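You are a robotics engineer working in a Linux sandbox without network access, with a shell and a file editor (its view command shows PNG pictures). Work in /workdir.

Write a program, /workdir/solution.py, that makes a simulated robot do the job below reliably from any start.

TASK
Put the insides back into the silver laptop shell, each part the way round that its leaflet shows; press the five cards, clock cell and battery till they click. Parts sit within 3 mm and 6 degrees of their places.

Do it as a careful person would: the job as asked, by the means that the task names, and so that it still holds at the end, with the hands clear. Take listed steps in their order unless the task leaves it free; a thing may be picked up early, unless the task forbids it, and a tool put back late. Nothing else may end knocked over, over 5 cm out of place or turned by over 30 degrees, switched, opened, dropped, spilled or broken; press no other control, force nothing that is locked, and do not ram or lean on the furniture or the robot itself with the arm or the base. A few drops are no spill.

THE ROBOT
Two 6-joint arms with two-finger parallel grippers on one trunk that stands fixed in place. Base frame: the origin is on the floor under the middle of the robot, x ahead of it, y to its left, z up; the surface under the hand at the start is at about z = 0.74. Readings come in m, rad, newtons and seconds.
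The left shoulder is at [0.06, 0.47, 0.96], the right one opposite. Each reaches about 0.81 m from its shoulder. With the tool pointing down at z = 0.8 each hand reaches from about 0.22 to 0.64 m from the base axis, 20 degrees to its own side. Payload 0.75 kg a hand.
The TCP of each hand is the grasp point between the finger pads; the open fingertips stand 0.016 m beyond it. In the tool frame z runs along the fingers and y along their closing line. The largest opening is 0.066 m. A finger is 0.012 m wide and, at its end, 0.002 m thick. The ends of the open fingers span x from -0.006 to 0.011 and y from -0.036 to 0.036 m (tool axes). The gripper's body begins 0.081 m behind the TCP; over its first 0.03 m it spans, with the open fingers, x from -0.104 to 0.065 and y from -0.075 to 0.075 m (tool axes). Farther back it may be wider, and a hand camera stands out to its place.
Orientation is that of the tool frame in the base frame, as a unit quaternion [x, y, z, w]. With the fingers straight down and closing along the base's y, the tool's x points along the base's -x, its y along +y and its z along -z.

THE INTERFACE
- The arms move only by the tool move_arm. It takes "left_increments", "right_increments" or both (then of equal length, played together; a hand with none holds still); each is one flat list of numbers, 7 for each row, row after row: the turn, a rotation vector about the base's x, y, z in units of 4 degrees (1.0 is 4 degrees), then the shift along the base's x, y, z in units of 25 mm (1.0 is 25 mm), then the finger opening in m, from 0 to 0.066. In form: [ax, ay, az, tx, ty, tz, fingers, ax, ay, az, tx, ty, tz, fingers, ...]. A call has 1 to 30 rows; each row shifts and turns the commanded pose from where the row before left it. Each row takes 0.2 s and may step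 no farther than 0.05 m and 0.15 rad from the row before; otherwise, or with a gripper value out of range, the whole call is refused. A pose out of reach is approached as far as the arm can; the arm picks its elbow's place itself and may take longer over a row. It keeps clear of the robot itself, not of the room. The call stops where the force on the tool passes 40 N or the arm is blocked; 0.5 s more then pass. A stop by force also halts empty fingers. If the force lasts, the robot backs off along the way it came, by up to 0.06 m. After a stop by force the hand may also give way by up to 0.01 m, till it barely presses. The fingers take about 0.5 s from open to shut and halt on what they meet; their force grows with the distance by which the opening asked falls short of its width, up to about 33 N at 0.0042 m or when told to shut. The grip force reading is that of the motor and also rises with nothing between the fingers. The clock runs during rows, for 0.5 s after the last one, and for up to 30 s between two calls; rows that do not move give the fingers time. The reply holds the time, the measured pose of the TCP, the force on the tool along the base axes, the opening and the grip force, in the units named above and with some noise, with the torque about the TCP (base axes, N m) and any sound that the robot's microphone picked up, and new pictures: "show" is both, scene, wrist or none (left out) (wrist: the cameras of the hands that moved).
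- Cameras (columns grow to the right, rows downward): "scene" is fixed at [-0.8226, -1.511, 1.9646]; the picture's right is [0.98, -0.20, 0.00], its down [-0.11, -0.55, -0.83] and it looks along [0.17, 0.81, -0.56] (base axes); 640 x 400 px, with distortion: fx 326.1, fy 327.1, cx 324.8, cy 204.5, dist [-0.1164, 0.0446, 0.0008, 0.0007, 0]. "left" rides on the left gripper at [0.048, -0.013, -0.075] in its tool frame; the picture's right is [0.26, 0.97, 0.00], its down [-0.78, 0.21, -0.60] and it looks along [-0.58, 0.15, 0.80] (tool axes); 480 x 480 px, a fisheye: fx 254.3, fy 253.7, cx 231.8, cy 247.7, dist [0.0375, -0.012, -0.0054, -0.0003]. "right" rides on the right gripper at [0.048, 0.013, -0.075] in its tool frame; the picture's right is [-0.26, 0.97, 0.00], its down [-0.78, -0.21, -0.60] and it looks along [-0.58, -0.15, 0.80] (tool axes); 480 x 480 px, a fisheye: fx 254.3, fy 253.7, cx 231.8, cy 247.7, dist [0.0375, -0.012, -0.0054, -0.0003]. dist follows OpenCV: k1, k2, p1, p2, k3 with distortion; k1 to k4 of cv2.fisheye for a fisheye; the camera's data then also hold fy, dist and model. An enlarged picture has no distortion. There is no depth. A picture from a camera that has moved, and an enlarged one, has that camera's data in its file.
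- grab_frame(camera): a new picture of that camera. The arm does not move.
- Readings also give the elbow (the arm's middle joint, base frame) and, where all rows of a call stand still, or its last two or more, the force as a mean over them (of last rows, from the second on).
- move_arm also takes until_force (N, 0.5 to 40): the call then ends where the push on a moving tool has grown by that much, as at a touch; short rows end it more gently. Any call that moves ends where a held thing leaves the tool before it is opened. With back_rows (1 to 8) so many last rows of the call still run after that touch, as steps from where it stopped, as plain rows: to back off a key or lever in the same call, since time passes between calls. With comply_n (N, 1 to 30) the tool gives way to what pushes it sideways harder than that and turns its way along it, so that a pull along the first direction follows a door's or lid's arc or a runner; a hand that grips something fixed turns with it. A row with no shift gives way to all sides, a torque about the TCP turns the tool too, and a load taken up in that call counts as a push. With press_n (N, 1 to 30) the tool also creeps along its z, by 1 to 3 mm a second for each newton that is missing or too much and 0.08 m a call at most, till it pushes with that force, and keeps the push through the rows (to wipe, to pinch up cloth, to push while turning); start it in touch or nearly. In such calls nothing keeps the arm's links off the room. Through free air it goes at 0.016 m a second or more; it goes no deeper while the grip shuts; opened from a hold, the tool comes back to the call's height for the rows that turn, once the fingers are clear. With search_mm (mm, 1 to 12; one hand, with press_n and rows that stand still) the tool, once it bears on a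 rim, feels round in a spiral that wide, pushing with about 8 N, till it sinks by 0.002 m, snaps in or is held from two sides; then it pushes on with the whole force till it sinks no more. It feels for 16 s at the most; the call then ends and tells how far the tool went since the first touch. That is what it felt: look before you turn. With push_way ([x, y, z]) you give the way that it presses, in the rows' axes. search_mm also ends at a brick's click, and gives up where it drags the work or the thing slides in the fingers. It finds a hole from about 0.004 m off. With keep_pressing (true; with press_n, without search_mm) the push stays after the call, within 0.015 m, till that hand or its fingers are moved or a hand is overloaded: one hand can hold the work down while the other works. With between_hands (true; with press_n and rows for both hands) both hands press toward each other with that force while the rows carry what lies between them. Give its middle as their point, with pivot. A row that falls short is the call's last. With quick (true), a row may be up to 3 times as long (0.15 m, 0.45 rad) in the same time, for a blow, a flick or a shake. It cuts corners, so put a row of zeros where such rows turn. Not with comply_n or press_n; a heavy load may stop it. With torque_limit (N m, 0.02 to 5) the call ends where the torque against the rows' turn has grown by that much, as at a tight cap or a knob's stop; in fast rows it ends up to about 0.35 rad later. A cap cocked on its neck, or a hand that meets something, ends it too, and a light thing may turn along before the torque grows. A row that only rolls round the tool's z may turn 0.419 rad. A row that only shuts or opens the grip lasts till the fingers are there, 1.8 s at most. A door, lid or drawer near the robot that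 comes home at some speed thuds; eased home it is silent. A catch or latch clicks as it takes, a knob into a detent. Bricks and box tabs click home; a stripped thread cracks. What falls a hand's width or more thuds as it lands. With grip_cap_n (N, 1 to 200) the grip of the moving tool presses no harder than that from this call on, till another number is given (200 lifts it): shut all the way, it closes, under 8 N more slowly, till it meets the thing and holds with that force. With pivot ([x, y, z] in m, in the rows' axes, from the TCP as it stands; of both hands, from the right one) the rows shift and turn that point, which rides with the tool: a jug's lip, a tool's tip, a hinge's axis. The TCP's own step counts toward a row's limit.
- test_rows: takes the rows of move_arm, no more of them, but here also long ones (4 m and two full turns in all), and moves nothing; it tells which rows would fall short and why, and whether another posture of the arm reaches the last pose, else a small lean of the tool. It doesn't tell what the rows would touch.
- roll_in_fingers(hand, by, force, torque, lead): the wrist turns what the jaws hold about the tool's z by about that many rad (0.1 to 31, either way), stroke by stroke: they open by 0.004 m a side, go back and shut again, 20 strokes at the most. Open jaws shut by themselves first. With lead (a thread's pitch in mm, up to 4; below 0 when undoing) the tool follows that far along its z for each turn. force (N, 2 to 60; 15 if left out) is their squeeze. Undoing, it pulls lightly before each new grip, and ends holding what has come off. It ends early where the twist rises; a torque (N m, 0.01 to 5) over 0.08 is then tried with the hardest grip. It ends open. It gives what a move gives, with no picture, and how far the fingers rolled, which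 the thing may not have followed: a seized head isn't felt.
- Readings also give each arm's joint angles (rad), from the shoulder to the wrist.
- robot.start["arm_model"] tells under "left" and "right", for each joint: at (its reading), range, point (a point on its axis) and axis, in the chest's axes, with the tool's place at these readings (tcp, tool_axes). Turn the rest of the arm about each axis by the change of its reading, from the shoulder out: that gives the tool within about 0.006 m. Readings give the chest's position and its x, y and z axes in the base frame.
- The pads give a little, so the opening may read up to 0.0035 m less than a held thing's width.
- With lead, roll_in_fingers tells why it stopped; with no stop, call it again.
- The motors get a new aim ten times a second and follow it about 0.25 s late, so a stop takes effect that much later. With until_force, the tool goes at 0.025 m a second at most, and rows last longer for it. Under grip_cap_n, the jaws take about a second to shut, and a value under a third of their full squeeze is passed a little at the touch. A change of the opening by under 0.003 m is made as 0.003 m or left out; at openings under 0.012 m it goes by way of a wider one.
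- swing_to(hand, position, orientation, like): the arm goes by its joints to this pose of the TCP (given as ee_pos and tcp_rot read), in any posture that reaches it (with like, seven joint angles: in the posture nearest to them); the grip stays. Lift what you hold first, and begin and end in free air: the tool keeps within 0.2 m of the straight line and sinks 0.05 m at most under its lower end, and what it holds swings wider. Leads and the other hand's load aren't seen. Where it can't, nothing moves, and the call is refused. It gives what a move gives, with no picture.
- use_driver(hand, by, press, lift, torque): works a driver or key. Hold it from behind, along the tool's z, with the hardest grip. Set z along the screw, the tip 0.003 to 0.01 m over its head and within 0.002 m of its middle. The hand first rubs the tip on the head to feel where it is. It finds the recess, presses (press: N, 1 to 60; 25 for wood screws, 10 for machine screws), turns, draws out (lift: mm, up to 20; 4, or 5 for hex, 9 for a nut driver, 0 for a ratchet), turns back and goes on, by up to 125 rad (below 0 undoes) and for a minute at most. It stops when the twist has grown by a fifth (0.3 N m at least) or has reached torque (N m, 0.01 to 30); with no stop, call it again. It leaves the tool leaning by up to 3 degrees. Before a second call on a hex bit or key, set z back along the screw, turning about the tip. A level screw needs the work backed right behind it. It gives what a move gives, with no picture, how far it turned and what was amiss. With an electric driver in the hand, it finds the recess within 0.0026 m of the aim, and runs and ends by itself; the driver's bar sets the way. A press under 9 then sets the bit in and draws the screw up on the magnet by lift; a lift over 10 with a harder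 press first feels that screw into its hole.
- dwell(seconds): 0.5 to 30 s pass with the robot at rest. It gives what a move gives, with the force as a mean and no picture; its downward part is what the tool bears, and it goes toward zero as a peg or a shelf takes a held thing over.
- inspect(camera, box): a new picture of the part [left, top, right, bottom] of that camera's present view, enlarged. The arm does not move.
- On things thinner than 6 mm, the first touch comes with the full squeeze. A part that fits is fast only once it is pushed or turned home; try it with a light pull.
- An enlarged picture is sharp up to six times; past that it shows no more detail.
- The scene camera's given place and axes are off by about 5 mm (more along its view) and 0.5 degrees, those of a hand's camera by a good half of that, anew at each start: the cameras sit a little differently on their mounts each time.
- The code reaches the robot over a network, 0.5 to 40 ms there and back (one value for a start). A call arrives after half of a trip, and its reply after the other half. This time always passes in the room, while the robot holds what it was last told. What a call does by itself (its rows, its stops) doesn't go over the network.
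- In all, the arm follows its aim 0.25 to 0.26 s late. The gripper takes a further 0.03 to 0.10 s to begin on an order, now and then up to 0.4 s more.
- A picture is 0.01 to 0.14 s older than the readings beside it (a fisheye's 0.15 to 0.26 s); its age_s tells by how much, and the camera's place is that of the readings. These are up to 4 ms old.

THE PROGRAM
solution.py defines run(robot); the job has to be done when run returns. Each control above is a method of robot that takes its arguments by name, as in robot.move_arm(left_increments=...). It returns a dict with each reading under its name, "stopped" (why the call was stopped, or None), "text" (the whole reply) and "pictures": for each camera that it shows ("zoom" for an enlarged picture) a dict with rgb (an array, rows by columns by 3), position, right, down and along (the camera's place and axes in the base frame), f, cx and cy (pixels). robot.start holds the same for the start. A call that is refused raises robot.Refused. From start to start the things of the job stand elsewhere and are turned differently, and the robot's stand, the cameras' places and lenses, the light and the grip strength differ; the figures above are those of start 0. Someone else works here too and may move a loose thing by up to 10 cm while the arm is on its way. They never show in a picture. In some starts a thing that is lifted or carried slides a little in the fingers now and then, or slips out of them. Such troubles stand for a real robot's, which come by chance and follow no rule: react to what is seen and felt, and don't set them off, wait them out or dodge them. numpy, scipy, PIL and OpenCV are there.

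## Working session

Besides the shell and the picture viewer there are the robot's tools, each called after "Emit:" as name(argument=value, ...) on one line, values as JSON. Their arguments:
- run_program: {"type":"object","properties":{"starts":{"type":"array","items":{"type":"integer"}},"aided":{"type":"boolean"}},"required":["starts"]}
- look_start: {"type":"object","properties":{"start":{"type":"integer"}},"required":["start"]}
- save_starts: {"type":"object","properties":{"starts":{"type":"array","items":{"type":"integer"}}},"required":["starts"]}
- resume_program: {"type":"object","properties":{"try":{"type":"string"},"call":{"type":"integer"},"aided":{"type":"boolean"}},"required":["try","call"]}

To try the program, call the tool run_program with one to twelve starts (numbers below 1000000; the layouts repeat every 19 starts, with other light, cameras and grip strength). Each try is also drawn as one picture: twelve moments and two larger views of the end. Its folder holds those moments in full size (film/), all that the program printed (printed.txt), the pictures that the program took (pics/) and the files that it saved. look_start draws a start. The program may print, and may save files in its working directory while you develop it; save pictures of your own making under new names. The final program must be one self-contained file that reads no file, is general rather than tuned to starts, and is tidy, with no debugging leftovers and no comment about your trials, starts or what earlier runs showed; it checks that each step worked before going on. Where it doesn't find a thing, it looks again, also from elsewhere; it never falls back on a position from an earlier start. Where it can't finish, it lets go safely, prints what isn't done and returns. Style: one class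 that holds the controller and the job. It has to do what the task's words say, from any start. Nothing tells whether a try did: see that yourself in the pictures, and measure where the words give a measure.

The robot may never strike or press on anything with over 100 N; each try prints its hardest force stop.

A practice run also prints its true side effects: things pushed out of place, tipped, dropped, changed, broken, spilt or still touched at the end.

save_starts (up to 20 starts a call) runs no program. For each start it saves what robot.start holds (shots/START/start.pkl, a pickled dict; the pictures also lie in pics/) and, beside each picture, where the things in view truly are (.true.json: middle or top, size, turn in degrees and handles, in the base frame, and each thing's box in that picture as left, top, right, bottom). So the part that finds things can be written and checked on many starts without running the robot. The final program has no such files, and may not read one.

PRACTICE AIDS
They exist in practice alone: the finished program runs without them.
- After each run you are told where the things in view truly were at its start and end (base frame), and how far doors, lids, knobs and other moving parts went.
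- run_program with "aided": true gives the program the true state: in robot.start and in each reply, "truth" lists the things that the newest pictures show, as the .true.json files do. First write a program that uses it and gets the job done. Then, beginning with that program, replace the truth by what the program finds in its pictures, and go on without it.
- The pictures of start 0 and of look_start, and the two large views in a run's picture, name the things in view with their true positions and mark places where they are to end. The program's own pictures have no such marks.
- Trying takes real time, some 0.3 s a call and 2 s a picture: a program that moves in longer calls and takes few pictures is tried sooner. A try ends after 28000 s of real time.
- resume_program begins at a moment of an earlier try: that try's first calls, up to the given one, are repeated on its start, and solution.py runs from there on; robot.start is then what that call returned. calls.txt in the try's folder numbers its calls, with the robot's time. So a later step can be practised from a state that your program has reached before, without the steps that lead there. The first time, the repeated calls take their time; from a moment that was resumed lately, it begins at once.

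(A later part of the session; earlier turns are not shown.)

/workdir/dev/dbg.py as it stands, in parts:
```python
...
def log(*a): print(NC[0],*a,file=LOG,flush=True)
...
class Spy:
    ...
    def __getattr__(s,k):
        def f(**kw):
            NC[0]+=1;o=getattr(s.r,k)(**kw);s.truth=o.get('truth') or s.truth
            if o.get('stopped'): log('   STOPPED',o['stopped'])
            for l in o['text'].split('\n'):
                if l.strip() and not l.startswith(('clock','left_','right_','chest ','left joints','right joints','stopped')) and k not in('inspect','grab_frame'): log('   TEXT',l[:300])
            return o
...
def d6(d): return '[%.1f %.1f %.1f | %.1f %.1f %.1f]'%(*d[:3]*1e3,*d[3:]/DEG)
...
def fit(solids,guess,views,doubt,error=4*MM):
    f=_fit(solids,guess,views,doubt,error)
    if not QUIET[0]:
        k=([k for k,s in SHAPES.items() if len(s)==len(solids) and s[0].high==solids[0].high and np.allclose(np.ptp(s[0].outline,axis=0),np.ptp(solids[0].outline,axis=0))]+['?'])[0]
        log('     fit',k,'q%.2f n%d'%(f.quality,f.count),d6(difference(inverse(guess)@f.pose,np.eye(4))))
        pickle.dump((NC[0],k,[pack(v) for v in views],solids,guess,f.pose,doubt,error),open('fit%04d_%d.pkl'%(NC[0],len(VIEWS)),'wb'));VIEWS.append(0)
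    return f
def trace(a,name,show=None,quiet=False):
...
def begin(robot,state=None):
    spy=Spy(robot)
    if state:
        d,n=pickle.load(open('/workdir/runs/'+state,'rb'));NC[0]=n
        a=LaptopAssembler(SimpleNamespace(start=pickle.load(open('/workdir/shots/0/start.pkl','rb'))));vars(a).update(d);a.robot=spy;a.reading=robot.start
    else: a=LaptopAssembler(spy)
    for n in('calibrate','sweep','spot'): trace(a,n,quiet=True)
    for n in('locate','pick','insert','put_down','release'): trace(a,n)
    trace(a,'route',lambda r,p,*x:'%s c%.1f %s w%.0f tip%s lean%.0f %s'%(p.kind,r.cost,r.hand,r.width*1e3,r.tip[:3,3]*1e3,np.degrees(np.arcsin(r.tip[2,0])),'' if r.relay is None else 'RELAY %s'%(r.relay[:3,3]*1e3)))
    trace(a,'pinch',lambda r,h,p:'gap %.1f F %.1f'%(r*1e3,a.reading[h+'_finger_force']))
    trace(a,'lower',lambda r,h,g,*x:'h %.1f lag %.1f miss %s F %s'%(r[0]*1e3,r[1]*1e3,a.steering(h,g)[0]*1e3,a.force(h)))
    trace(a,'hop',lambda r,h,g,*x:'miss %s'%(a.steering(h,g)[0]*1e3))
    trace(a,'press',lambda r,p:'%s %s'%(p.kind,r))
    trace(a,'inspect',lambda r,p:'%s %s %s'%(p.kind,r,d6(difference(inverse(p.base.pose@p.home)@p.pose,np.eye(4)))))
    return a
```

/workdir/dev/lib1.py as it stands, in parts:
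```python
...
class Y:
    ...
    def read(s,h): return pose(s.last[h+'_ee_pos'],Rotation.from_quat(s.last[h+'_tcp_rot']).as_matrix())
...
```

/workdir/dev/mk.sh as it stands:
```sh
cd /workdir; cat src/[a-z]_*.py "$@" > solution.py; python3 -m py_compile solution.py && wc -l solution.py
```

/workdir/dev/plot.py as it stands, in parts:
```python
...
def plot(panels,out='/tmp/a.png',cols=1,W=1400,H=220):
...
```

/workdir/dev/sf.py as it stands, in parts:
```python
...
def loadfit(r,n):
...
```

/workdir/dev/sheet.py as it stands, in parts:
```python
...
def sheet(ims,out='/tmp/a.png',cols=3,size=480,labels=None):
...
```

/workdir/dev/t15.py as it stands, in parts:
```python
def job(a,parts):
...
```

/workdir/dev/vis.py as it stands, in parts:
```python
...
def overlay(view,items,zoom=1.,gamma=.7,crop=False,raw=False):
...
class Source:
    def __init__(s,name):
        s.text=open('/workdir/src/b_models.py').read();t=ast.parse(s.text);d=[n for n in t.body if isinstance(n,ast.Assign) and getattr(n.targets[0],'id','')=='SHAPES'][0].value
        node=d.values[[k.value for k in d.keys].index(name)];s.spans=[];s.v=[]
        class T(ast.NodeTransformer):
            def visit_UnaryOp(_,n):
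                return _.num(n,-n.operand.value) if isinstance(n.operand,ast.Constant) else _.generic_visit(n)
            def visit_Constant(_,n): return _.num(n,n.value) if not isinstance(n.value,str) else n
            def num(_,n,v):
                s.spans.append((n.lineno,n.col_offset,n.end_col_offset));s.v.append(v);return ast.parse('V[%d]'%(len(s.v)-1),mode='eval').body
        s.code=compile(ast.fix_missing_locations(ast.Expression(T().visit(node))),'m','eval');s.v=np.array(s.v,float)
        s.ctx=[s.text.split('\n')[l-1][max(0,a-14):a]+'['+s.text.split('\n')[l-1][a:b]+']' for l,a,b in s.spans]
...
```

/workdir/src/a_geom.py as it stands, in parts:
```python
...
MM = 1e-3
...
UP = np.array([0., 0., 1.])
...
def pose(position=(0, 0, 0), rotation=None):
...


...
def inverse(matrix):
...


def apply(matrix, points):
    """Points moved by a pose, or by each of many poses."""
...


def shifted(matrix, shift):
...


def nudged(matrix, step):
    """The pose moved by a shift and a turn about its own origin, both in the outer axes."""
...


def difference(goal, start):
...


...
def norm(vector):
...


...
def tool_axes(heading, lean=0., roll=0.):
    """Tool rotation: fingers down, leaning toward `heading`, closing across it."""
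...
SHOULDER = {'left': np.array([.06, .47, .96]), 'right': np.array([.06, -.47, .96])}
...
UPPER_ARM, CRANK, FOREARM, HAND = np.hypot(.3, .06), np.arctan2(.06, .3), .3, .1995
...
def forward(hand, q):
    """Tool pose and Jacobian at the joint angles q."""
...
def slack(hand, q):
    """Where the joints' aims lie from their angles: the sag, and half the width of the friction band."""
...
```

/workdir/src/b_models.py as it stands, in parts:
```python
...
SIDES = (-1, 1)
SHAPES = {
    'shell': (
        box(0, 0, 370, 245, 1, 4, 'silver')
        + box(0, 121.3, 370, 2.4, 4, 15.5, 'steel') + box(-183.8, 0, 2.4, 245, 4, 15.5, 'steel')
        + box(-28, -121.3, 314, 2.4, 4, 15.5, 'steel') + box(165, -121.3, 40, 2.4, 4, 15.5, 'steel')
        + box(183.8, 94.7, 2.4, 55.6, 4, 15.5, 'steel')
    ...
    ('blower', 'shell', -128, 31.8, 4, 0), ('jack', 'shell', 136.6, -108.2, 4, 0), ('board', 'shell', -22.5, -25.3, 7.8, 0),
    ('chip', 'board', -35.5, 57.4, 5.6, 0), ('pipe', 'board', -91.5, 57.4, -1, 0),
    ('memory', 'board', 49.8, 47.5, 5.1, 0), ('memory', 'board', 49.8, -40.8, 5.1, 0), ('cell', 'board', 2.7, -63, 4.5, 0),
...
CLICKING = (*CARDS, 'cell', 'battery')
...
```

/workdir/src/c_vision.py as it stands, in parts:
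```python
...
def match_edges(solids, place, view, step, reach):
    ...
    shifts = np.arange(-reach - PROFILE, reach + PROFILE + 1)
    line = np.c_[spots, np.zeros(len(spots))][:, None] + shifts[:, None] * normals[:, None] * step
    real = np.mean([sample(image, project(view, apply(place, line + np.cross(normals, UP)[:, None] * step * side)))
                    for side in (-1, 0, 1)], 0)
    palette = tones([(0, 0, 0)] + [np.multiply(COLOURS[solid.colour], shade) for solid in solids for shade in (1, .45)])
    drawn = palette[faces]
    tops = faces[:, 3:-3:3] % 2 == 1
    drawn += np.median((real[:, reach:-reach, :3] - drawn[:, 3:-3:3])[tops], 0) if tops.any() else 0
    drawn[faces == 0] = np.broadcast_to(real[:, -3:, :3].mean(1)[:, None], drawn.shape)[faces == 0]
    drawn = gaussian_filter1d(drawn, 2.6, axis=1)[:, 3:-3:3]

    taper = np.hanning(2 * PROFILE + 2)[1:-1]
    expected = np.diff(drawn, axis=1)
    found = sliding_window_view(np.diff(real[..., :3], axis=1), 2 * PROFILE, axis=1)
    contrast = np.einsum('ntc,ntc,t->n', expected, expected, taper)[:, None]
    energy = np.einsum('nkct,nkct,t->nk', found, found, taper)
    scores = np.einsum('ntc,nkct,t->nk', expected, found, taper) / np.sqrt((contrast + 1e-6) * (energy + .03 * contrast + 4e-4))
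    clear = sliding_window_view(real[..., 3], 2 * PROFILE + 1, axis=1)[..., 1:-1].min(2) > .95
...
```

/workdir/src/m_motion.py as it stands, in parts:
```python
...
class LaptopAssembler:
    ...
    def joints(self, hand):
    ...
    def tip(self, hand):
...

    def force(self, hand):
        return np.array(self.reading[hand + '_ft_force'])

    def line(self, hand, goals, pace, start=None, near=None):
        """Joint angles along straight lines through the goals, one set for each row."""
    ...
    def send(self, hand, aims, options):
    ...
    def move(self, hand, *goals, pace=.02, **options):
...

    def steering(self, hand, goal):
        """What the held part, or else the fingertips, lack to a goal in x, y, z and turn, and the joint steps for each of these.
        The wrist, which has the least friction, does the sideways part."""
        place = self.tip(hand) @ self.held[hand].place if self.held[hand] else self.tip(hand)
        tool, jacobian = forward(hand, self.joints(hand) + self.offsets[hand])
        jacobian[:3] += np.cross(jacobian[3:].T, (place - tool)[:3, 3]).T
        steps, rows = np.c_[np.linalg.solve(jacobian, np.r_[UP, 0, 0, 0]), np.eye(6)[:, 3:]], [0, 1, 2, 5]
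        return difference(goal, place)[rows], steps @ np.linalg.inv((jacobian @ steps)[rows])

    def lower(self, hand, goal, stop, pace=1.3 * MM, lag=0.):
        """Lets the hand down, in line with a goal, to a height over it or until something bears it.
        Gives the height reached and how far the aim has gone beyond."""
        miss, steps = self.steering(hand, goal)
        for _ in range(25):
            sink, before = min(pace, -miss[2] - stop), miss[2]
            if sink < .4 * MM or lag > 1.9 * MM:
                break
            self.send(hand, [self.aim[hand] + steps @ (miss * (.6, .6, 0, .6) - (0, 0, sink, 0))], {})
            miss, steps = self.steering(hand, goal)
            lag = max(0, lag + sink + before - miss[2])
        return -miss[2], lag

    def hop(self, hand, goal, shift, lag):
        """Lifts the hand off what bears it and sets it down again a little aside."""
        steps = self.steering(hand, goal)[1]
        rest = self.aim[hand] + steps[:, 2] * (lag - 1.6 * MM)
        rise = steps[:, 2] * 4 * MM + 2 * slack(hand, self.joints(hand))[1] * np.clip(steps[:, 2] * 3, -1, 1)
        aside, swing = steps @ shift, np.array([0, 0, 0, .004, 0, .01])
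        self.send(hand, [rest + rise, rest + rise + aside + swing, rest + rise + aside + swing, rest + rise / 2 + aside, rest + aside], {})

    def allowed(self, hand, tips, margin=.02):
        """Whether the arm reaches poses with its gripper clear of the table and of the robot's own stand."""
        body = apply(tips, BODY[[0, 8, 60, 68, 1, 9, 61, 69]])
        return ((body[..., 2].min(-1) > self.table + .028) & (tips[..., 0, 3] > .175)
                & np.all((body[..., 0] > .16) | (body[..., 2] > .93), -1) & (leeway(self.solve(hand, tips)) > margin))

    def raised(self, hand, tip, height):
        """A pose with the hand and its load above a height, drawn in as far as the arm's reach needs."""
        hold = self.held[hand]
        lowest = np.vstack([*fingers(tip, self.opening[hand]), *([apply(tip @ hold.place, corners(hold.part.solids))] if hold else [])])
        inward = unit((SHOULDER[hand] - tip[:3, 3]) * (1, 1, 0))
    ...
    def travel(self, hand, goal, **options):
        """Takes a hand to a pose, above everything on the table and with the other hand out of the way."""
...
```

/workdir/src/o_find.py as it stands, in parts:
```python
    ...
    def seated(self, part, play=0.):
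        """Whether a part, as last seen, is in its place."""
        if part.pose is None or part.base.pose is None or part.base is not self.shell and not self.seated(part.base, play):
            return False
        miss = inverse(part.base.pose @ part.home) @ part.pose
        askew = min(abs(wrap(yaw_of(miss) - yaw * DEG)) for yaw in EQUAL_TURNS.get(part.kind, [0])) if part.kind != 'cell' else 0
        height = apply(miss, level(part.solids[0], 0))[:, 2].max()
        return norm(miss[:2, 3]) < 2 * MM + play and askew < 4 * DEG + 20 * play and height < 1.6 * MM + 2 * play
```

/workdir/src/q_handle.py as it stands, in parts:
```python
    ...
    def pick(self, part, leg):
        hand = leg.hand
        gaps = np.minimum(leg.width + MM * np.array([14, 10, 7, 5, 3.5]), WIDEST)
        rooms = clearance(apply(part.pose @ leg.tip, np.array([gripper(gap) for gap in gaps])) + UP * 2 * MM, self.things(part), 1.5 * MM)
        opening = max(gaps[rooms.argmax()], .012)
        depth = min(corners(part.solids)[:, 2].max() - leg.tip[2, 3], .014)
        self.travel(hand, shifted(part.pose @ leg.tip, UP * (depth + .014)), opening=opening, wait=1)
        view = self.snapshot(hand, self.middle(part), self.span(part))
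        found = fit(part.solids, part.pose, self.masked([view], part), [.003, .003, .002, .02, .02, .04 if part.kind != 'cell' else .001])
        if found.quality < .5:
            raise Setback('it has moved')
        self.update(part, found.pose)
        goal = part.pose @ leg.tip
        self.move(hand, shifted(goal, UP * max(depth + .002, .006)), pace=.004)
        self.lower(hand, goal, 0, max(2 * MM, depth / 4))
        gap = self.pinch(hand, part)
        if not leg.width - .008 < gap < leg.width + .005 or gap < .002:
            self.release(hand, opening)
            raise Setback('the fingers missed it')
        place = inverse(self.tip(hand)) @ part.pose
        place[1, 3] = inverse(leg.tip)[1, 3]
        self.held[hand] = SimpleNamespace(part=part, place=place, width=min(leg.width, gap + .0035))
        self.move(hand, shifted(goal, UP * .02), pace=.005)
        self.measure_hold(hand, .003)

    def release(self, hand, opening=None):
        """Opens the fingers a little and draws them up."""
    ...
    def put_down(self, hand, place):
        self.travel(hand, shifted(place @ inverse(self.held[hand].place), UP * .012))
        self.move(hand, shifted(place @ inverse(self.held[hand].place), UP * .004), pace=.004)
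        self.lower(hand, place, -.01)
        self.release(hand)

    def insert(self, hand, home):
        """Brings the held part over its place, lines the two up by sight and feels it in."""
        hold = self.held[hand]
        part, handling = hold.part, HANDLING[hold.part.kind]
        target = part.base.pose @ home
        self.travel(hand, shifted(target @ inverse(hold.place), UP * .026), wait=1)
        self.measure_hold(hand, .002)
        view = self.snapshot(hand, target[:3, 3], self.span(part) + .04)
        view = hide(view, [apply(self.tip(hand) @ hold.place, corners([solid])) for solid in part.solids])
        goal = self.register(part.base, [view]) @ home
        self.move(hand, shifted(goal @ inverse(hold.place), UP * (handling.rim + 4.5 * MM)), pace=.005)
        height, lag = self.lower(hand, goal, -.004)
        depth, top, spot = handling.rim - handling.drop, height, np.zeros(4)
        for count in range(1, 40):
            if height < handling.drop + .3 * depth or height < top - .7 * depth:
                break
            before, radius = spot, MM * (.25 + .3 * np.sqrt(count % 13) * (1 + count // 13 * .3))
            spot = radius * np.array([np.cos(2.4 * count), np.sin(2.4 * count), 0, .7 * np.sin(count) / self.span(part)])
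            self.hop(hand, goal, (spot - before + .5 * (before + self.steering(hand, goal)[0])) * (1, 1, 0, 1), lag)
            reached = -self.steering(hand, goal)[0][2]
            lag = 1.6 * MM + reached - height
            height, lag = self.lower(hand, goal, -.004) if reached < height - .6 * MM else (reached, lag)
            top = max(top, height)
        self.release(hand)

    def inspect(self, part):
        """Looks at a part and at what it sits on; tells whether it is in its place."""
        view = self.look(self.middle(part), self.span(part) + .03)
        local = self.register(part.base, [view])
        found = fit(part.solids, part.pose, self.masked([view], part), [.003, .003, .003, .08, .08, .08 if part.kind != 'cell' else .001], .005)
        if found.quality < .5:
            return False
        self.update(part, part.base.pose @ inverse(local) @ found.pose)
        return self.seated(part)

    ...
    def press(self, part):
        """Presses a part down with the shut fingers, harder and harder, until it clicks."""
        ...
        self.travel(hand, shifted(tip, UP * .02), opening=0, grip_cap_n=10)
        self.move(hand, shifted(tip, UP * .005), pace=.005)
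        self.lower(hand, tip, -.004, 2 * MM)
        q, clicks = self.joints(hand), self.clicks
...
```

```bash
cd /workdir && python3 - <<'E'
import re
s=open('src/m_motion.py').read()
a=s.index('    def steering(');b=s.index('    def allowed(')
s=s[:a]+'''    def steering(self, hand, goal):
        """What the held part, or else the fingertips, lack to a goal in x, y, z and turn, and the joint steps for each of these.
        The shoulder does the upright part, and the wrist, which has the least friction, the rest."""
        place = self.tip(hand) @ self.held[hand].place if self.held[hand] else self.tip(hand)
        tool, jacobian = forward(hand, self.joints(hand) + self.offsets[hand])
        jacobian[:3] += np.cross(jacobian[3:].T, (place - tool)[:3, 3]).T
        steps, rows = np.eye(6)[:, [1, 3, 4, 5]], [0, 1, 2, 5]
        return difference(goal, place)[rows], steps @ np.linalg.inv((jacobian @ steps)[rows])

    def bearing(self, hand):
        """The upward force that the shoulder feels, its own friction included."""
        force = np.array(self.reading.get(hand + '_mean force', self.reading[hand + '_ft_force']))
        lever = apply(self.tip(hand), (0, 0, -HAND)) - SHOULDER[hand]
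        return force[2] - lever[2] * (force[:2] @ lever[:2]) / (lever[:2] @ lever[:2])

    def hover(self, hand, tip):
        """Comes down slowly to a pose; gives the bearing beyond which the hand can be taken to touch something."""
        self.move(hand, tip, pace=.004, wait=2)
        return self.bearing(hand) + 2.5

    def lower(self, hand, goal, stop, rim, touch):
        """Lets the hand down to a height over a goal, or till it touches, and gives the height reached.
        It is lined up with the goal by the time that it passes the height of a rim."""
        patience = 5
        for _ in range(40):
            miss, steps = self.steering(hand, goal)
            height = -miss[2]
            if height < stop + .4 * MM or self.bearing(hand) > touch:
                break
            sink = min(height - stop, max(1.2 * MM, (height - rim) / 2, (rim - height) / 2 if height > 3 * MM else 0))
            if height < rim - 1.5 * MM:
                miss *= 0
            elif patience and rim < height < rim + 2.5 * MM and norm(miss[:2]) + .02 * abs(miss[3]) > .45 * MM:
                sink, patience = 0, patience - 1
            self.send(hand, [self.aim[hand] + steps @ (miss * (.7, .7, 0, .7) - (0, 0, sink, 0))] * 3, {})
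        return height

    def hop(self, hand, goal, rise):
        """Lifts the hand a little and leaves it ready to come down toward a goal."""
        miss, steps = self.steering(hand, goal)
        aim = self.aim[hand] + steps @ (miss * (1, 1, 0, 1) + (0, 0, rise, 0))
        over = aim + steps[:, 2] * 1.5 * MM - 2 * slack(hand, self.joints(hand))[1] * (0, 1, 0, 0, 0, 0)
        self.send(hand, [over, over, (over + aim) / 2, aim, aim, aim], {})

'''+s[b:]
s=s.replace('''    def force(self, hand):
        return np.array(self.reading[hand + '_ft_force'])

''','')
open('src/m_motion.py','w').write(s)

s=open('src/q_handle.py').read()
s=s.replace('''        self.move(hand, shifted(goal, UP * max(depth + .002, .006)), pace=.004)
        self.lower(hand, goal, 0, max(2 * MM, depth / 4))
''','''        touch = self.hover(hand, shifted(goal, UP * max(depth + .003, .006)))
        if self.lower(hand, goal, 0, depth if opening < leg.width + .006 else -1, touch) < -MM:
            self.hop(hand, goal, 3 * MM)
            self.lower(hand, goal, 0, -1, touch)
''')
s=s.replace('''        self.move(hand, shifted(place @ inverse(self.held[hand].place), UP * .004), pace=.004)
        self.lower(hand, place, -.01)
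''','''        self.lower(hand, place, -.01, 0, self.hover(hand, shifted(place @ inverse(self.held[hand].place), UP * .005)))
''')
a=s.index("        self.move(hand, shifted(goal @ inverse(hold.place), UP * (handling.rim");b=s.index("    def inspect(")
s=s[:a]+'''        touch = self.hover(hand, shifted(goal @ inverse(hold.place), UP * (handling.rim + 4.5 * MM)))
        height = top = self.lower(hand, goal, -.004, handling.rim, touch)
        depth = handling.rim - handling.drop
        for count in range(1, 13):
            if height < handling.drop + .35 * depth or height < top - .7 * depth:
                break
            spot = nudged(goal, .3 * MM * np.sqrt(count) * np.array([np.cos(2.4 * count), np.sin(2.4 * count), 0, 0, 0, 0]))
            self.hop(hand, spot, 3.5 * MM)
            top, height = max(top, height), self.lower(hand, spot, -.004, height, touch)
        self.release(hand)

'''+s[b:]
a=s.index("        self.move(hand, shifted(tip, UP * .005), pace=.005)\n        self.lower(hand, tip")
s=s[:a]+'''        self.lower(hand, tip, -.005, 0, self.hover(hand, shifted(tip, UP * .005)))
        clicks = self.clicks
        for force in (6, 10, 15, 22, 30):
            if self.clicks > clicks or self.send(hand, [self.aim[hand]] * 8, dict(press_n=force, push_way=[0, 0, -1])):
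                break
        part.clicked = self.clicks > clicks
        self.move(hand, shifted(self.tip(hand), UP * .02), pace=.005)
        return part.clicked
'''
open('src/q_handle.py','w').write(s)

s=open('src/c_vision.py').read()
s=s.replace('''    drawn[faces == 0] = np.broadcast_to(real[:, -3:, :3].mean(1)[:, None], drawn.shape)[faces == 0]
''','''    mirrors = np.array([False] + [solid.colour == 'metal' for solid in solids for _ in SIDES])[faces]
    for where, strip in ((mirrors, real[:, :3]), ((faces == 0) | mirrors & (faces % 2 == 0), real[:, -3:])):
        drawn = np.where(where[..., None], strip[..., :3].mean(1)[:, None], drawn)
''')
open('src/c_vision.py','w').write(s)

s=open('src/o_find.py').read()
s=s.replace("height < 1.6 * MM + 2 * play","height < (3.2 if part.kind in CLICKING else 2.2) * MM + 2 * play")
s=s.replace("not self.seated(part.base, play):","not self.seated(part.base, play + MM):")
open('src/o_find.py','w').write(s)
s=open('src/b_models.py').read()
s=s.replace("('pipe', 'board', -91.5, 57.4, -1, 0)","('pipe', 'board', -91.5, 57.4, -2, 0)")
open('src/b_models.py','w').write(s)

s=open('dev/dbg.py').read()
s=s.replace("""    trace(a,'lower',lambda r,h,g,*x:'h %.1f lag %.1f miss %s F %s'%(r[0]*1e3,r[1]*1e3,a.steering(h,g)[0]*1e3,a.force(h)))
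""","""    trace(a,'lower',lambda r,h,g,*x:'h %.1f miss %s bear %.1f/%.1f'%(r*1e3,a.steering(h,g)[0]*1e3,a.bearing(h),x[-1]))
    st=a.steering;last=[0]
    def steering(h,g):
        r=st(h,g)
        if VERB[0] and last[0]!=NC[0]: last[0]=NC[0];log('       .',r[0]*1e3,'%.1f'%a.bearing(h))
        return r
    a.steering=steering
""").replace("NC=[0]","NC=[0];VERB=[1]")
s=s.replace("d6(difference(inverse(guess)@f.pose,np.eye(4))))","d6(difference(inverse(guess)@f.pose,np.eye(4))),'z%.1f'%(f.pose[2,3]*1e3-740))")
open('dev/dbg.py','w').write(s)
E
cat > dev/c1.py <<'E'
exec(open('dev/sf.py').read().split("if __name__")[0])
ims=[];lb=[]
for n in sys.argv[2:]:
    f=loadfit(sys.argv[1],n);r=fit(SHAPES[f.kind],f.guess,f.views,f.doubt,f.error);print(n,f.kind,r.quality,r.count,difference(inverse(f.guess)@r.pose,np.eye(4))*1e3,r.pose[:3,3]*1e3)
    ims.append(overlay(f.views[0],[(SHAPES[f.kind],r.pose)],crop=True));lb.append(n)
sheet(ims,cols=min(4,len(ims)),size=400,labels=lb)
E
python3 dev/c1.py runs/038_start3 468 470 479
cat > dev/t24.py <<'E'
def run(robot):
    a=begin(robot,'038_start3/state0341.pkl');job(a,a.parts[5:11])
E
sed -i '/^def run/,$d' dev/t15.py; mv dev/t15.py dev/job.py; bash dev/mk.sh dev/dbg.py dev/job.py dev/t24.py
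```

```text
468 cell 0.43478260869565233 40 [-4.59  0.66 -3.64 -0.55 -1.37 -0.  ] [ 434.78 -391.08  748.1 ]
470 cell 0.9999999999999991 222 [ 0.41  0.56 -0.52 -0.74 -3.54  0.  ] [ 440.11 -390.83  753.76]
479 cell 0.5734265734265733 82 [-0.99 -1.45 -7.46  0.26  0.45 -0.  ] [ 439.73 -392.53  746.64]
1343 solution.py
```

Emit:
resume_program(try="038_start3", call=341)

```text
start 3: the program crashed; ended at 803 s after 180 calls; force stops 1, the hardest at 40 N; side effects: none; picture: runs/043_start3/film.png
truly, at the start (base frame, m): silver laptop shell middle [0.363, 0.001, 0.749], turned -93.0 degrees; blue main board middle [0.299, 0.289, 0.748], turned -90.0 degrees; black blower middle [0.259, 0.488, 0.745], turned -36.0 degrees; disk caddy middle [0.384, 0.432, 0.745], turned -99.0 degrees; slim disc drive middle [0.294, -0.334, 0.747], turned -104.0 degrees; card reader middle [0.273, -0.478, 0.744], turned 129.0 degrees; small port board middle [0.638, -0.456, 0.744], turned 59.0 degrees; yellow charging jack middle [0.307, -0.228, 0.747], turned -102.0 degrees; small speaker middle [0.654, 0.263, 0.746], turned 102.0 degrees; left lid hinge middle [0.563, 0.481, 0.766], turned 0.0 degrees; small speaker middle [0.535, -0.172, 0.746], turned -170.0 degrees; right lid hinge middle [0.688, 0.348, 0.766], turned -163.0 degrees; copper heat pipe middle [0.489, 0.28, 0.746], turned -97.0 degrees; dual core chip middle [0.531, -0.464, 0.755], turned -2.0 degrees; long battery block middle [0.558, 0.025, 0.749], turned -79.0 degrees; memory card middle [0.538, -0.268, 0.754], turned -92.0 degrees
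truly, at the end (base frame, m): silver laptop shell middle [0.364, 0.001, 0.749], turned -93.0 degrees; blue main board middle [0.34, 0.025, 0.756], turned -93.0 degrees; black blower middle [0.403, 0.127, 0.749], turned -93.0 degrees; disk caddy middle [0.384, 0.432, 0.745], turned -99.0 degrees; slim disc drive middle [0.294, -0.334, 0.747], turned -104.0 degrees; card reader middle [0.273, -0.478, 0.744], turned 129.0 degrees; small port board middle [0.638, -0.456, 0.744], turned 59.0 degrees; yellow charging jack middle [0.248, -0.129, 0.751], turned -93.0 degrees; small speaker middle [0.654, 0.263, 0.746], turned 102.0 degrees; left lid hinge middle [0.563, 0.481, 0.766], turned 0.0 degrees; right lid hinge middle [0.688, 0.348, 0.766], turned -163.0 degrees; copper heat pipe middle [0.403, 0.111, 0.752], turned -94.0 degrees; dual core chip middle [0.399, 0.057, 0.753], turned -93.0 degrees; long battery block middle [0.558, 0.025, 0.749], turned -79.0 degrees; memory card middle [0.385, -0.027, 0.754], turned -93.0 degrees; memory card middle [0.297, -0.022, 0.754], turned -93.0 degrees
memory False 1; memory False 1; Traceback (most recent call last):
  File "<frozen runpy>", line 203, in _run_module_as_main
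  File "<frozen runpy>", line 88, in _run_code
  File "solution.py", line 1343, in run
    a=begin(robot,'038_start3/state0341.pkl');job(a,a.parts[5:11])
                                              ~~~^^^^^^^^^^^^^^^^^
  File "solution.py", line 1331, in job
    if a.fetch(p):
       ~~~~~~~^^^
  File "solution.py", line 1232, in fetch
    leg = self.plan(part)
  File "solution.py", line 1096, in plan
    leg = self.route(part, options, taking[:, keep], 0 in askew)
  File "solution.py", line 1295, in g
    try: r=f(*x,**k)
           ~^^^^^^^^
  File "solution.py", line 1069, in route
    costs = taking + np.array([self.efforts(part, part.base.pose @ home, options) for home in homes]) + (0 if direct else np.inf)
                                                  ~~~~~~~~~~~~~~~^~~~~~
ValueError: matmul: Input operand 0 does not have enough dimensions (has 0, gufunc core with signature (n?,k),(k,m?)->(n?,m?) requires 1)
```

```bash
cd /workdir; R=$(ls -d runs/* | tail -1); cat $R/printed.txt; wc -l $R/log.txt; head -230 $R/log.txt | cut -c1-130
```

```text
memory False 1; memory False 1; Traceback (most recent call last):
  File "<frozen runpy>", line 203, in _run_module_as_main
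  File "<frozen runpy>", line 88, in _run_code
  File "solution.py", line 1343, in run
    a=begin(robot,'038_start3/state0341.pkl');job(a,a.parts[5:11])
                                              ~~~^^^^^^^^^^^^^^^^^
  File "solution.py", line 1331, in job
    if a.fetch(p):
       ~~~~~~~^^^
  File "solution.py", line 1232, in fetch
    leg = self.plan(part)
  File "solution.py", line 1096, in plan
    leg = self.route(part, options, taking[:, keep], 0 in askew)
  File "solution.py", line 1295, in g
    try: r=f(*x,**k)
           ~^^^^^^^^
  File "solution.py", line 1069, in route
    costs = taking + np.array([self.efforts(part, part.base.pose @ home, options) for home in homes]) + (0 if direct else np.inf)
                                                  ~~~~~~~~~~~~~~~^~~~~~
ValueError: matmul: Input operand 0 does not have enough dimensions (has 0, gufunc core with signature (n?,k),(k,m?)->(n?,m?) requires 1)
248 runs/043_start3/log.txt
341 STATE memory t=521 cpu=0
341  > locate memory
343      fit memory q0.99 n643 [-0.4 0.5 -0.0 | -0.5 0.2 -0.2] z14.3
343      fit memory q0.41 n296 [-2.9 -0.5 -0.2 | 0.3 -0.1 -0.2] z14.2
343    route memory c1.4 right w30 tip[ 0.   0.2 -0.2] lean-6 
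343  > pick memory
345      fit memory q1.00 n752 [0.5 -0.2 -0.3 | 0.1 0.1 0.0] z14.0
346        . [ 0.4 -0.1 -6.3 -9.4] 3.0
347        . [ 1.6  0.7  1.8 -9.7] 3.0
347    lower h -1.8 miss [ 1.6  0.7  1.8 -9.7] bear 3.0/5.5
348        . [-0.6  1.1 -1.  10.2] 1.6
348    hop miss [-0.6  1.1 -1.  10.2]
349        . [-1.2  0.3 -0.5  7.8] 2.3
350        . [ 1.9  0.9  1.3 -2. ] 2.6
350    lower h -1.3 miss [ 1.9  0.9  1.3 -2. ] bear 2.6/5.5
351    pinch gap 29.7 F 4.1
353      fit memory q0.98 n664 [-0.1 0.1 0.2 | 0.2 -0.6 0.1] z31.8
353    route memory c7.6 right w30 tip[ 0.1 -1.5 -2.3] lean-6 RELAY [ 350.  -230.   740.4]
353  > put_down right
355        . [-1.6 -0.9 -6.1  2.4] 3.1
356        . [ 0.3  0.1 -3.   2.5] 4.5
357        . [ 0.1  0.1 -3.   2.4] 8.2
357    lower h 3.0 miss [ 0.1  0.1 -3.   2.4] bear 8.2/5.6
357  > release right
360 STATE memory t=553 cpu=4
360  > locate memory
362      fit memory q0.90 n569 [-0.1 -0.3 -2.5 | -0.3 -0.2 -0.1] z1.0
362      fit memory q0.49 n270 [-6.2 0.3 -2.6 | 0.4 -0.1 -0.2] z0.9
362    route memory c1.3 right w30 tip[-0.   0.2 -0.2] lean6 
362  > pick memory
365      fit memory q0.88 n630 [-0.1 0.2 -0.1 | 0.6 0.0 0.0] z0.9
366        . [ 0.6  0.5 -5.6 -0.3] 2.5
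367        . [ 0.7  0.4 -0.5 -1.9] 3.7
368        . [ 0.6  0.5 -0.4 -1.8] 6.9
368    lower h 0.4 miss [ 0.6  0.5 -0.4 -1.8] bear 6.9/5.0
369    pinch gap 29.4 F 6.5
371      fit memory q0.89 n598 [-0.2 -0.6 0.6 | 0.6 0.5 -0.2] z19.9
371    route memory c1.2 right w30 tip[ 0.2  0.  -0.2] lean5 
371  > insert right
374      fit memory q0.83 n554 [0.1 -0.2 -0.2 | -0.3 0.3 0.2] z38.0
375      fit board q0.74 n282 [0.7 0.0 -0.2 | -0.0 -0.0 -0.0] z9.3
376        . [-0.   0.4 -7.6  0.9] 2.4
377        . [-0.2  0.4 -5.7  0.7] 2.6
378        . [-0.7 -0.9 -3.6  0.4] 2.6
379        . [-1.  -1.5 -3.6 -1.7] 1.4
380        . [ 0.4  0.7 -2.9 -1.2] 1.0
381        . [ 0.2  0.3 -3.4 -1.1] 2.1
382        . [ 0.  -0.1 -3.3 -1.1] 2.8
383        . [ 0.2  0.3 -1.8 -1.2] 2.3
384        . [ 0.1 -0.1 -1.2 -3.2] 3.4
385        . [-0.4 -0.7 -1.1 -3.3] 3.4
386        . [-0.6 -0.7 -0.6 -3.3] 5.0
386    lower h 0.6 miss [-0.6 -0.7 -0.6 -3.3] bear 5.0/4.9
386  > release right
391      fit board q0.86 n314 [1.0 0.1 -1.7 | 0.0 -0.0 0.1] z7.8
391      fit memory q0.85 n416 [0.3 -0.8 -0.8 | 0.6 1.1 -0.1] z14.1
391    inspect memory True [-0.4 -0.3 1.2 | 0.3 0.8 0.1]
393        . [-0.4 -0.3 -4.7 -5.8] 2.9
394        . [-0.3 -0.  -2.7 -6.1] 2.8
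395        . [-0.3 -0.  -2.1 -6.1] 2.7
396        . [-0.2 -0.1 -0.8  0.1] 3.1
397        . [-0.1 -0.1  1.2 -0.1] 2.7
398        . [-0.1 -0.1  1.7  1.8] 3.9
399        . [-0.  -0.1  1.7  1.8] 5.0
400    TEXT heard: snap
400        . [-0.   0.2  2.8  1.6] 6.3
400    lower h -2.8 miss [-0.   0.2  2.8  1.6] bear 6.3/5.4
405    STOPPED stopped in row 4 (right hand): the force on the tool passed its limit at 40 N (the readings are from after the stop
405    TEXT stops so far: 1, the hardest at 40 N
406    TEXT stops so far: 1, the hardest at 40 N
406    press memory False
406 STATE memory t=622 cpu=5
406  > locate memory
407    TEXT stops so far: 1, the hardest at 40 N
408      fit memory q1.00 n649 [0.6 0.9 -2.0 | -0.2 0.1 -0.2] z14.0
408      fit memory q0.44 n318 [-4.0 -0.9 -2.1 | 0.2 -0.1 -0.1] z13.9
408    route memory c1.3 right w30 tip[ 0.  -0.  -0.7] lean0 
408  > pick memory
409    TEXT stops so far: 1, the hardest at 40 N
410      fit memory q1.00 n739 [0.1 -0.5 -1.6 | 0.3 0.1 -0.0] z12.4
411    TEXT stops so far: 1, the hardest at 40 N
411        . [ 1.1 -1.2 -7.4 -3.5] 2.8
412    TEXT stops so far: 1, the hardest at 40 N
412        . [-1.3  0.5  0.1 -4.1] 2.7
412    lower h -0.1 miss [-1.3  0.5  0.1 -4.1] bear 2.7/5.3
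413    TEXT stops so far: 1, the hardest at 40 N
413    pinch gap 29.4 F 7.2
414    TEXT stops so far: 1, the hardest at 40 N
415      fit memory q0.98 n653 [-0.0 -1.5 1.5 | -0.4 0.2 -0.1] z31.0
415    route memory c7.7 right w30 tip[ 0.  -0.9 -2.7] lean-0 RELAY [ 380.  -230.   740.4]
415  > put_down right
416    TEXT stops so far: 1, the hardest at 40 N
417    TEXT stops so far: 1, the hardest at 40 N
417        . [-0.1  0.6 -4.4 -2.2] 2.6
418    TEXT stops so far: 1, the hardest at 40 N
418        . [-0.2  0.4 -2.7  0.4] 4.5
419    TEXT stops so far: 1, the hardest at 40 N
419        . [-0.3  0.3 -2.7  0.5] 8.0
419    lower h 2.7 miss [-0.3  0.3 -2.7  0.5] bear 8.0/5.1
419  > release right
420    TEXT stops so far: 1, the hardest at 40 N
421    TEXT stops so far: 1, the hardest at 40 N
422    TEXT stops so far: 1, the hardest at 40 N
422 STATE memory t=654 cpu=9
422  > locate memory
423    TEXT stops so far: 1, the hardest at 40 N
424      fit memory q0.91 n581 [0.2 0.8 -2.3 | 0.3 -0.1 0.1] z0.9
424      fit memory q0.30 n202 [-3.6 -0.8 -2.1 | -0.2 -0.0 0.1] z1.0
424    route memory c1.4 right w30 tip[-0.   0.2 -0.2] lean6 
424  > pick memory
425    TEXT stops so far: 1, the hardest at 40 N
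426      fit memory q0.92 n670 [-0.3 -0.5 0.0 | 0.3 -0.0 -0.2] z0.9
427    TEXT stops so far: 1, the hardest at 40 N
427        . [-0.4  0.1 -5.7  1.1] 2.8
428    TEXT stops so far: 1, the hardest at 40 N
428        . [-0.1  0.4 -0.5  2.4] 3.8
429    TEXT stops so far: 1, the hardest at 40 N
429        . [-0.2  0.3 -0.5  2.4] 4.2
430    TEXT stops so far: 1, the hardest at 40 N
430        . [-0.3  0.3 -0.5  2.4] 5.0
431    TEXT stops so far: 1, the hardest at 40 N
431        . [-0.3  0.3 -0.4  3.6] 6.9
431    lower h 0.4 miss [-0.3  0.3 -0.4  3.6] bear 6.9/5.3
432    TEXT stops so far: 1, the hardest at 40 N
432    pinch gap 29.4 F 7.5
433    TEXT stops so far: 1, the hardest at 40 N
434      fit memory q0.88 n586 [0.0 0.1 0.2 | 0.1 0.3 -0.3] z18.7
434    route memory c1.0 right w30 tip[ 0.  -0.7 -0.1] lean6 
434  > insert right
435    TEXT stops so far: 1, the hardest at 40 N
436      fit memory q0.90 n613 [0.0 0.1 0.1 | 0.2 -0.1 0.2] z42.6
437      fit board q0.86 n172 [-1.2 0.8 -0.8 | 0.1 -0.0 0.2] z8.7
438    TEXT stops so far: 1, the hardest at 40 N
438        . [ 0.2 -0.5 -6.8 -2.4] 2.4
439    TEXT stops so far: 1, the hardest at 40 N
439        . [-0.2 -0.7 -5.5 -2.5] 2.4
440    TEXT stops so far: 1, the hardest at 40 N
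440        . [-0.7 -1.8 -5.2 -2.9] 2.5
441    TEXT stops so far: 1, the hardest at 40 N
441        . [-0.7 -0.3 -4.9 -0.4] 2.3
442    TEXT stops so far: 1, the hardest at 40 N
442        . [-0.8 -0.6 -4.8 -0.5] 2.2
443    TEXT stops so far: 1, the hardest at 40 N
443        . [-0.9 -0.5 -4.6 -0.5] 2.2
444    TEXT stops so far: 1, the hardest at 40 N
444        . [ 1.1  2.3 -3.9  4.5] 2.4
445    TEXT stops so far: 1, the hardest at 40 N
445        . [ 0.3  0.3 -4.1  3.9] 2.5
446    TEXT stops so far: 1, the hardest at 40 N
446        . [ 0.4  0.4 -3.2  3.9] 2.7
447    TEXT stops so far: 1, the hardest at 40 N
447        . [-0.4 -1.1 -2.8 -0.7] 2.9
448    TEXT stops so far: 1, the hardest at 40 N
448        . [-0.1  0.3 -1.  -2.3] 3.1
449    TEXT stops so far: 1, the hardest at 40 N
449        . [-0.2  0.2 -0.9 -2.3] 3.6
450    TEXT stops so far: 1, the hardest at 40 N
450        . [-0.5 -0.2 -0.7 -2.3] 5.0
450    lower h 0.7 miss [-0.5 -0.2 -0.7 -2.3] bear 5.0/4.9
450  > release right
451    TEXT stops so far: 1, the hardest at 40 N
452    TEXT stops so far: 1, the hardest at 40 N
453    TEXT stops so far: 1, the hardest at 40 N
454    TEXT stops so far: 1, the hardest at 40 N
455      fit board q0.86 n210 [-0.1 0.3 -1.1 | -0.0 -0.0 -0.2] z8.5
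455      fit memory q0.86 n425 [0.1 -0.5 -0.2 | 0.2 0.5 0.1] z14.4
455    inspect memory True [-0.1 -0.0 0.8 | -0.0 0.1 0.2]
456    TEXT stops so far: 1, the hardest at 40 N
457    TEXT stops so far: 1, the hardest at 40 N
457        . [ 0.   0.9 -3.6  5.9] 2.5
458    TEXT stops so far: 1, the hardest at 40 N
458        . [ 0.9 -0.  -2.9 -4.3] 2.4
459    TEXT stops so far: 1, the hardest at 40 N
459        . [-0.1 -0.1 -1.5 -4.4] 2.3
460    TEXT stops so far: 1, the hardest at 40 N
460        . [-0.5 -0.5  0.1 -4.5] 2.9
461    TEXT stops so far: 1, the hardest at 40 N
461        . [-1.  -1.4  0.5 -2.2] 2.4
462    TEXT stops so far: 1, the hardest at 40 N
462        . [-0.6 -0.3  1.8 -0.2] 2.9
463    TEXT stops so far: 1, the hardest at 40 N
463        . [-0.8 -0.7  1.8  1.7] 3.7
464    TEXT stops so far: 1, the hardest at 40 N
464        . [-0.9 -0.8  1.9  1.7] 5.0
465    TEXT stops so far: 1, the hardest at 40 N
465        . [-1.  -0.8  2.   1.6] 6.2
465    lower h -2.0 miss [-1.  -0.8  2.   1.6] bear 6.2/5.0
466    TEXT heard: snap
466    TEXT stops so far: 1, the hardest at 40 N
467    TEXT stops so far: 1, the hardest at 40 N
468    TEXT stops so far: 1, the hardest at 40 N
469    TEXT stops so far: 1, the hardest at 40 N
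470    TEXT stops so far: 1, the hardest at 40 N
471    TEXT stops so far: 1, the hardest at 40 N
471    press memory False
471 STATE cell t=725 cpu=10
471  > locate cell
472    TEXT stops so far: 1, the hardest at 40 N
473      fit cell q0.53 n37 [-3.8 -3.8 -1.0 | 0.0 -0.0 -0.0] z10.8
474    TEXT stops so far: 1, the hardest at 40 N
475  > spot cell
476    TEXT stops so far: 1, the hardest at 40 N
477      fit cell q0.52 n34 [1.9 -3.3 0.0 | 0.0 0.0 -0.0] z6.5
477  > sweep
478    TEXT stops so far: 1, the hardest at 40 N
480    TEXT stops so far: 1, the hardest at 40 N
482    TEXT stops so far: 1, the hardest at 40 N
484    TEXT stops so far: 1, the hardest at 40 N
486    TEXT stops so far: 1, the hardest at 40 N
488    TEXT stops so far: 1, the hardest at 40 N
490    TEXT stops so far: 1, the hardest at 40 N
492    TEXT stops so far: 1, the hardest at 40 N
494    TEXT stops so far: 1, the hardest at 40 N
496    TEXT stops so far: 1, the hardest at 40 N
498    TEXT stops so far: 1, the hardest at 40 N
500    TEXT stops so far: 1, the hardest at 40 N
502    TEXT stops so far: 1, the hardest at 40 N
504    TEXT stops so far: 1, the hardest at 40 N
506    TEXT stops so far: 1, the hardest at 40 N
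508    TEXT stops so far: 1, the hardest at 40 N
510    TEXT stops so far: 1, the hardest at 40 N
512    TEXT stops so far: 1, the hardest at 40 N
513  > spot board
513  > spot battery
513  > spot drive
513  > spot caddy
513  > spot hinge
513  > spot hinge
513  > spot reader
513  > spot port
```

```bash
cd /workdir && sed -i "s/'right joints','stopped'))/'right joints','stopped','stops so'))/" dev/dbg.py && cat > dev/t25.py <<'E'
def run(robot):
    a=begin(robot,'038_start9/state0080.pkl');h='right';D={}
    a.travel(h,pose((.36,-.03,.79),tool_axes(.4,0)))
    E=np.eye(6)
    for tag,ex in(('plain',None),('roll.04',.04*E[5]),('pitch.025',-.025*E[4]),('roll.14',.14*E[5])):
        D[tag]=[]
        base=a.aim[h].copy()
        for k in range(22):
            t=base+E[4]*.0015*k
            a.send(h,[t] if ex is None else [t+ex,t,t],{});D[tag].append(np.r_[(t-a.joints(h))*1e3,a.reading[h+'_ft_force'],(forward(h,t)[0]-forward(h,a.joints(h))[0])[:3,3]*1e3])
        a.send(h,[base-.02*E[4],base],{})
    pickle.dump(D,open('D.pkl','wb'))
E
bash dev/mk.sh dev/dbg.py dev/t25.py; cat > dev/id3.py <<'E'
exec(open('dev/plot.py').read())
import pickle,glob
D=pickle.load(open(sorted(glob.glob('runs/*/D.pkl'))[-1],'rb'));P=[]
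for k,v in D.items():
    v=np.array(v);n=np.arange(len(v))
    P+=[(k+' leads: j3 blue, j4 red, j5 green, j6 orange',[(n,v[:,j]) for j in(2,3,4,5)]),(k+' F',[(n,v[:,j]) for j in(6,7,8)]),(k+' pos miss',[(n,v[:,j]-v[:,j].mean()) for j in(9,10,11)])]
plot(P,cols=3,W=500,H=250)
E
```

```text
1335 solution.py
```

Emit:
resume_program(try="038_start9", call=80)

```text
start 9: the program ran to its end; ended at 247 s after 93 calls; force stops 0; side effects: none; picture: runs/044_start9/film.png
truly, at the start (base frame, m): silver laptop shell middle [0.421, 0.04, 0.749], turned -89.0 degrees; blue main board middle [0.354, 0.369, 0.748], turned -95.0 degrees; black blower middle [0.329, 0.545, 0.745], turned -86.0 degrees; disk caddy middle [0.444, 0.527, 0.745], turned 101.0 degrees; slim disc drive middle [0.316, -0.251, 0.747], turned 165.0 degrees; card reader middle [0.396, -0.404, 0.744], turned -58.0 degrees; small port board middle [0.292, -0.381, 0.744], turned -64.0 degrees; yellow charging jack middle [0.268, -0.084, 0.747], turned -32.0 degrees; small speaker middle [0.712, 0.35, 0.746], turned 12.0 degrees; left lid hinge middle [0.695, 0.496, 0.766], turned 149.0 degrees; small speaker middle [0.605, -0.086, 0.746], turned -115.0 degrees; right lid hinge middle [0.694, 0.422, 0.766], turned 77.0 degrees; copper heat pipe middle [0.586, 0.324, 0.751], turned -59.0 degrees; dual core chip middle [0.657, -0.421, 0.755], turned -6.0 degrees; long battery block middle [0.628, 0.073, 0.749], turned -88.0 degrees; memory card middle [0.677, -0.226, 0.754], turned -96.0 degrees
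truly, at the end (base frame, m): silver laptop shell middle [0.421, 0.04, 0.749], turned -89.0 degrees; blue main board middle [0.354, 0.369, 0.748], turned -95.0 degrees; black blower middle [0.329, 0.545, 0.745], turned -86.0 degrees; disk caddy middle [0.444, 0.527, 0.745], turned 101.0 degrees; slim disc drive middle [0.316, -0.251, 0.747], turned 165.0 degrees; yellow charging jack middle [0.268, -0.084, 0.747], turned -32.0 degrees; small speaker middle [0.712, 0.35, 0.746], turned 12.0 degrees; left lid hinge middle [0.695, 0.496, 0.766], turned 149.0 degrees; small speaker middle [0.605, -0.086, 0.746], turned -115.0 degrees; right lid hinge middle [0.694, 0.422, 0.766], turned 77.0 degrees; copper heat pipe middle [0.586, 0.324, 0.751], turned -59.0 degrees; long battery block middle [0.628, 0.073, 0.749], turned -88.0 degrees; memory card middle [0.677, -0.226, 0.754], turned -96.0 degrees; memory card middle [0.67, -0.291, 0.754], turned 84.0 degrees; radio card middle [0.585, -0.217, 0.754], turned -96.0 degrees; scrap tray middle [0.487, 0.662, 0.751], turned -90.0 degrees
```

```bash
cd /workdir && python3 dev/id3.py
```

```text
(no output)
```

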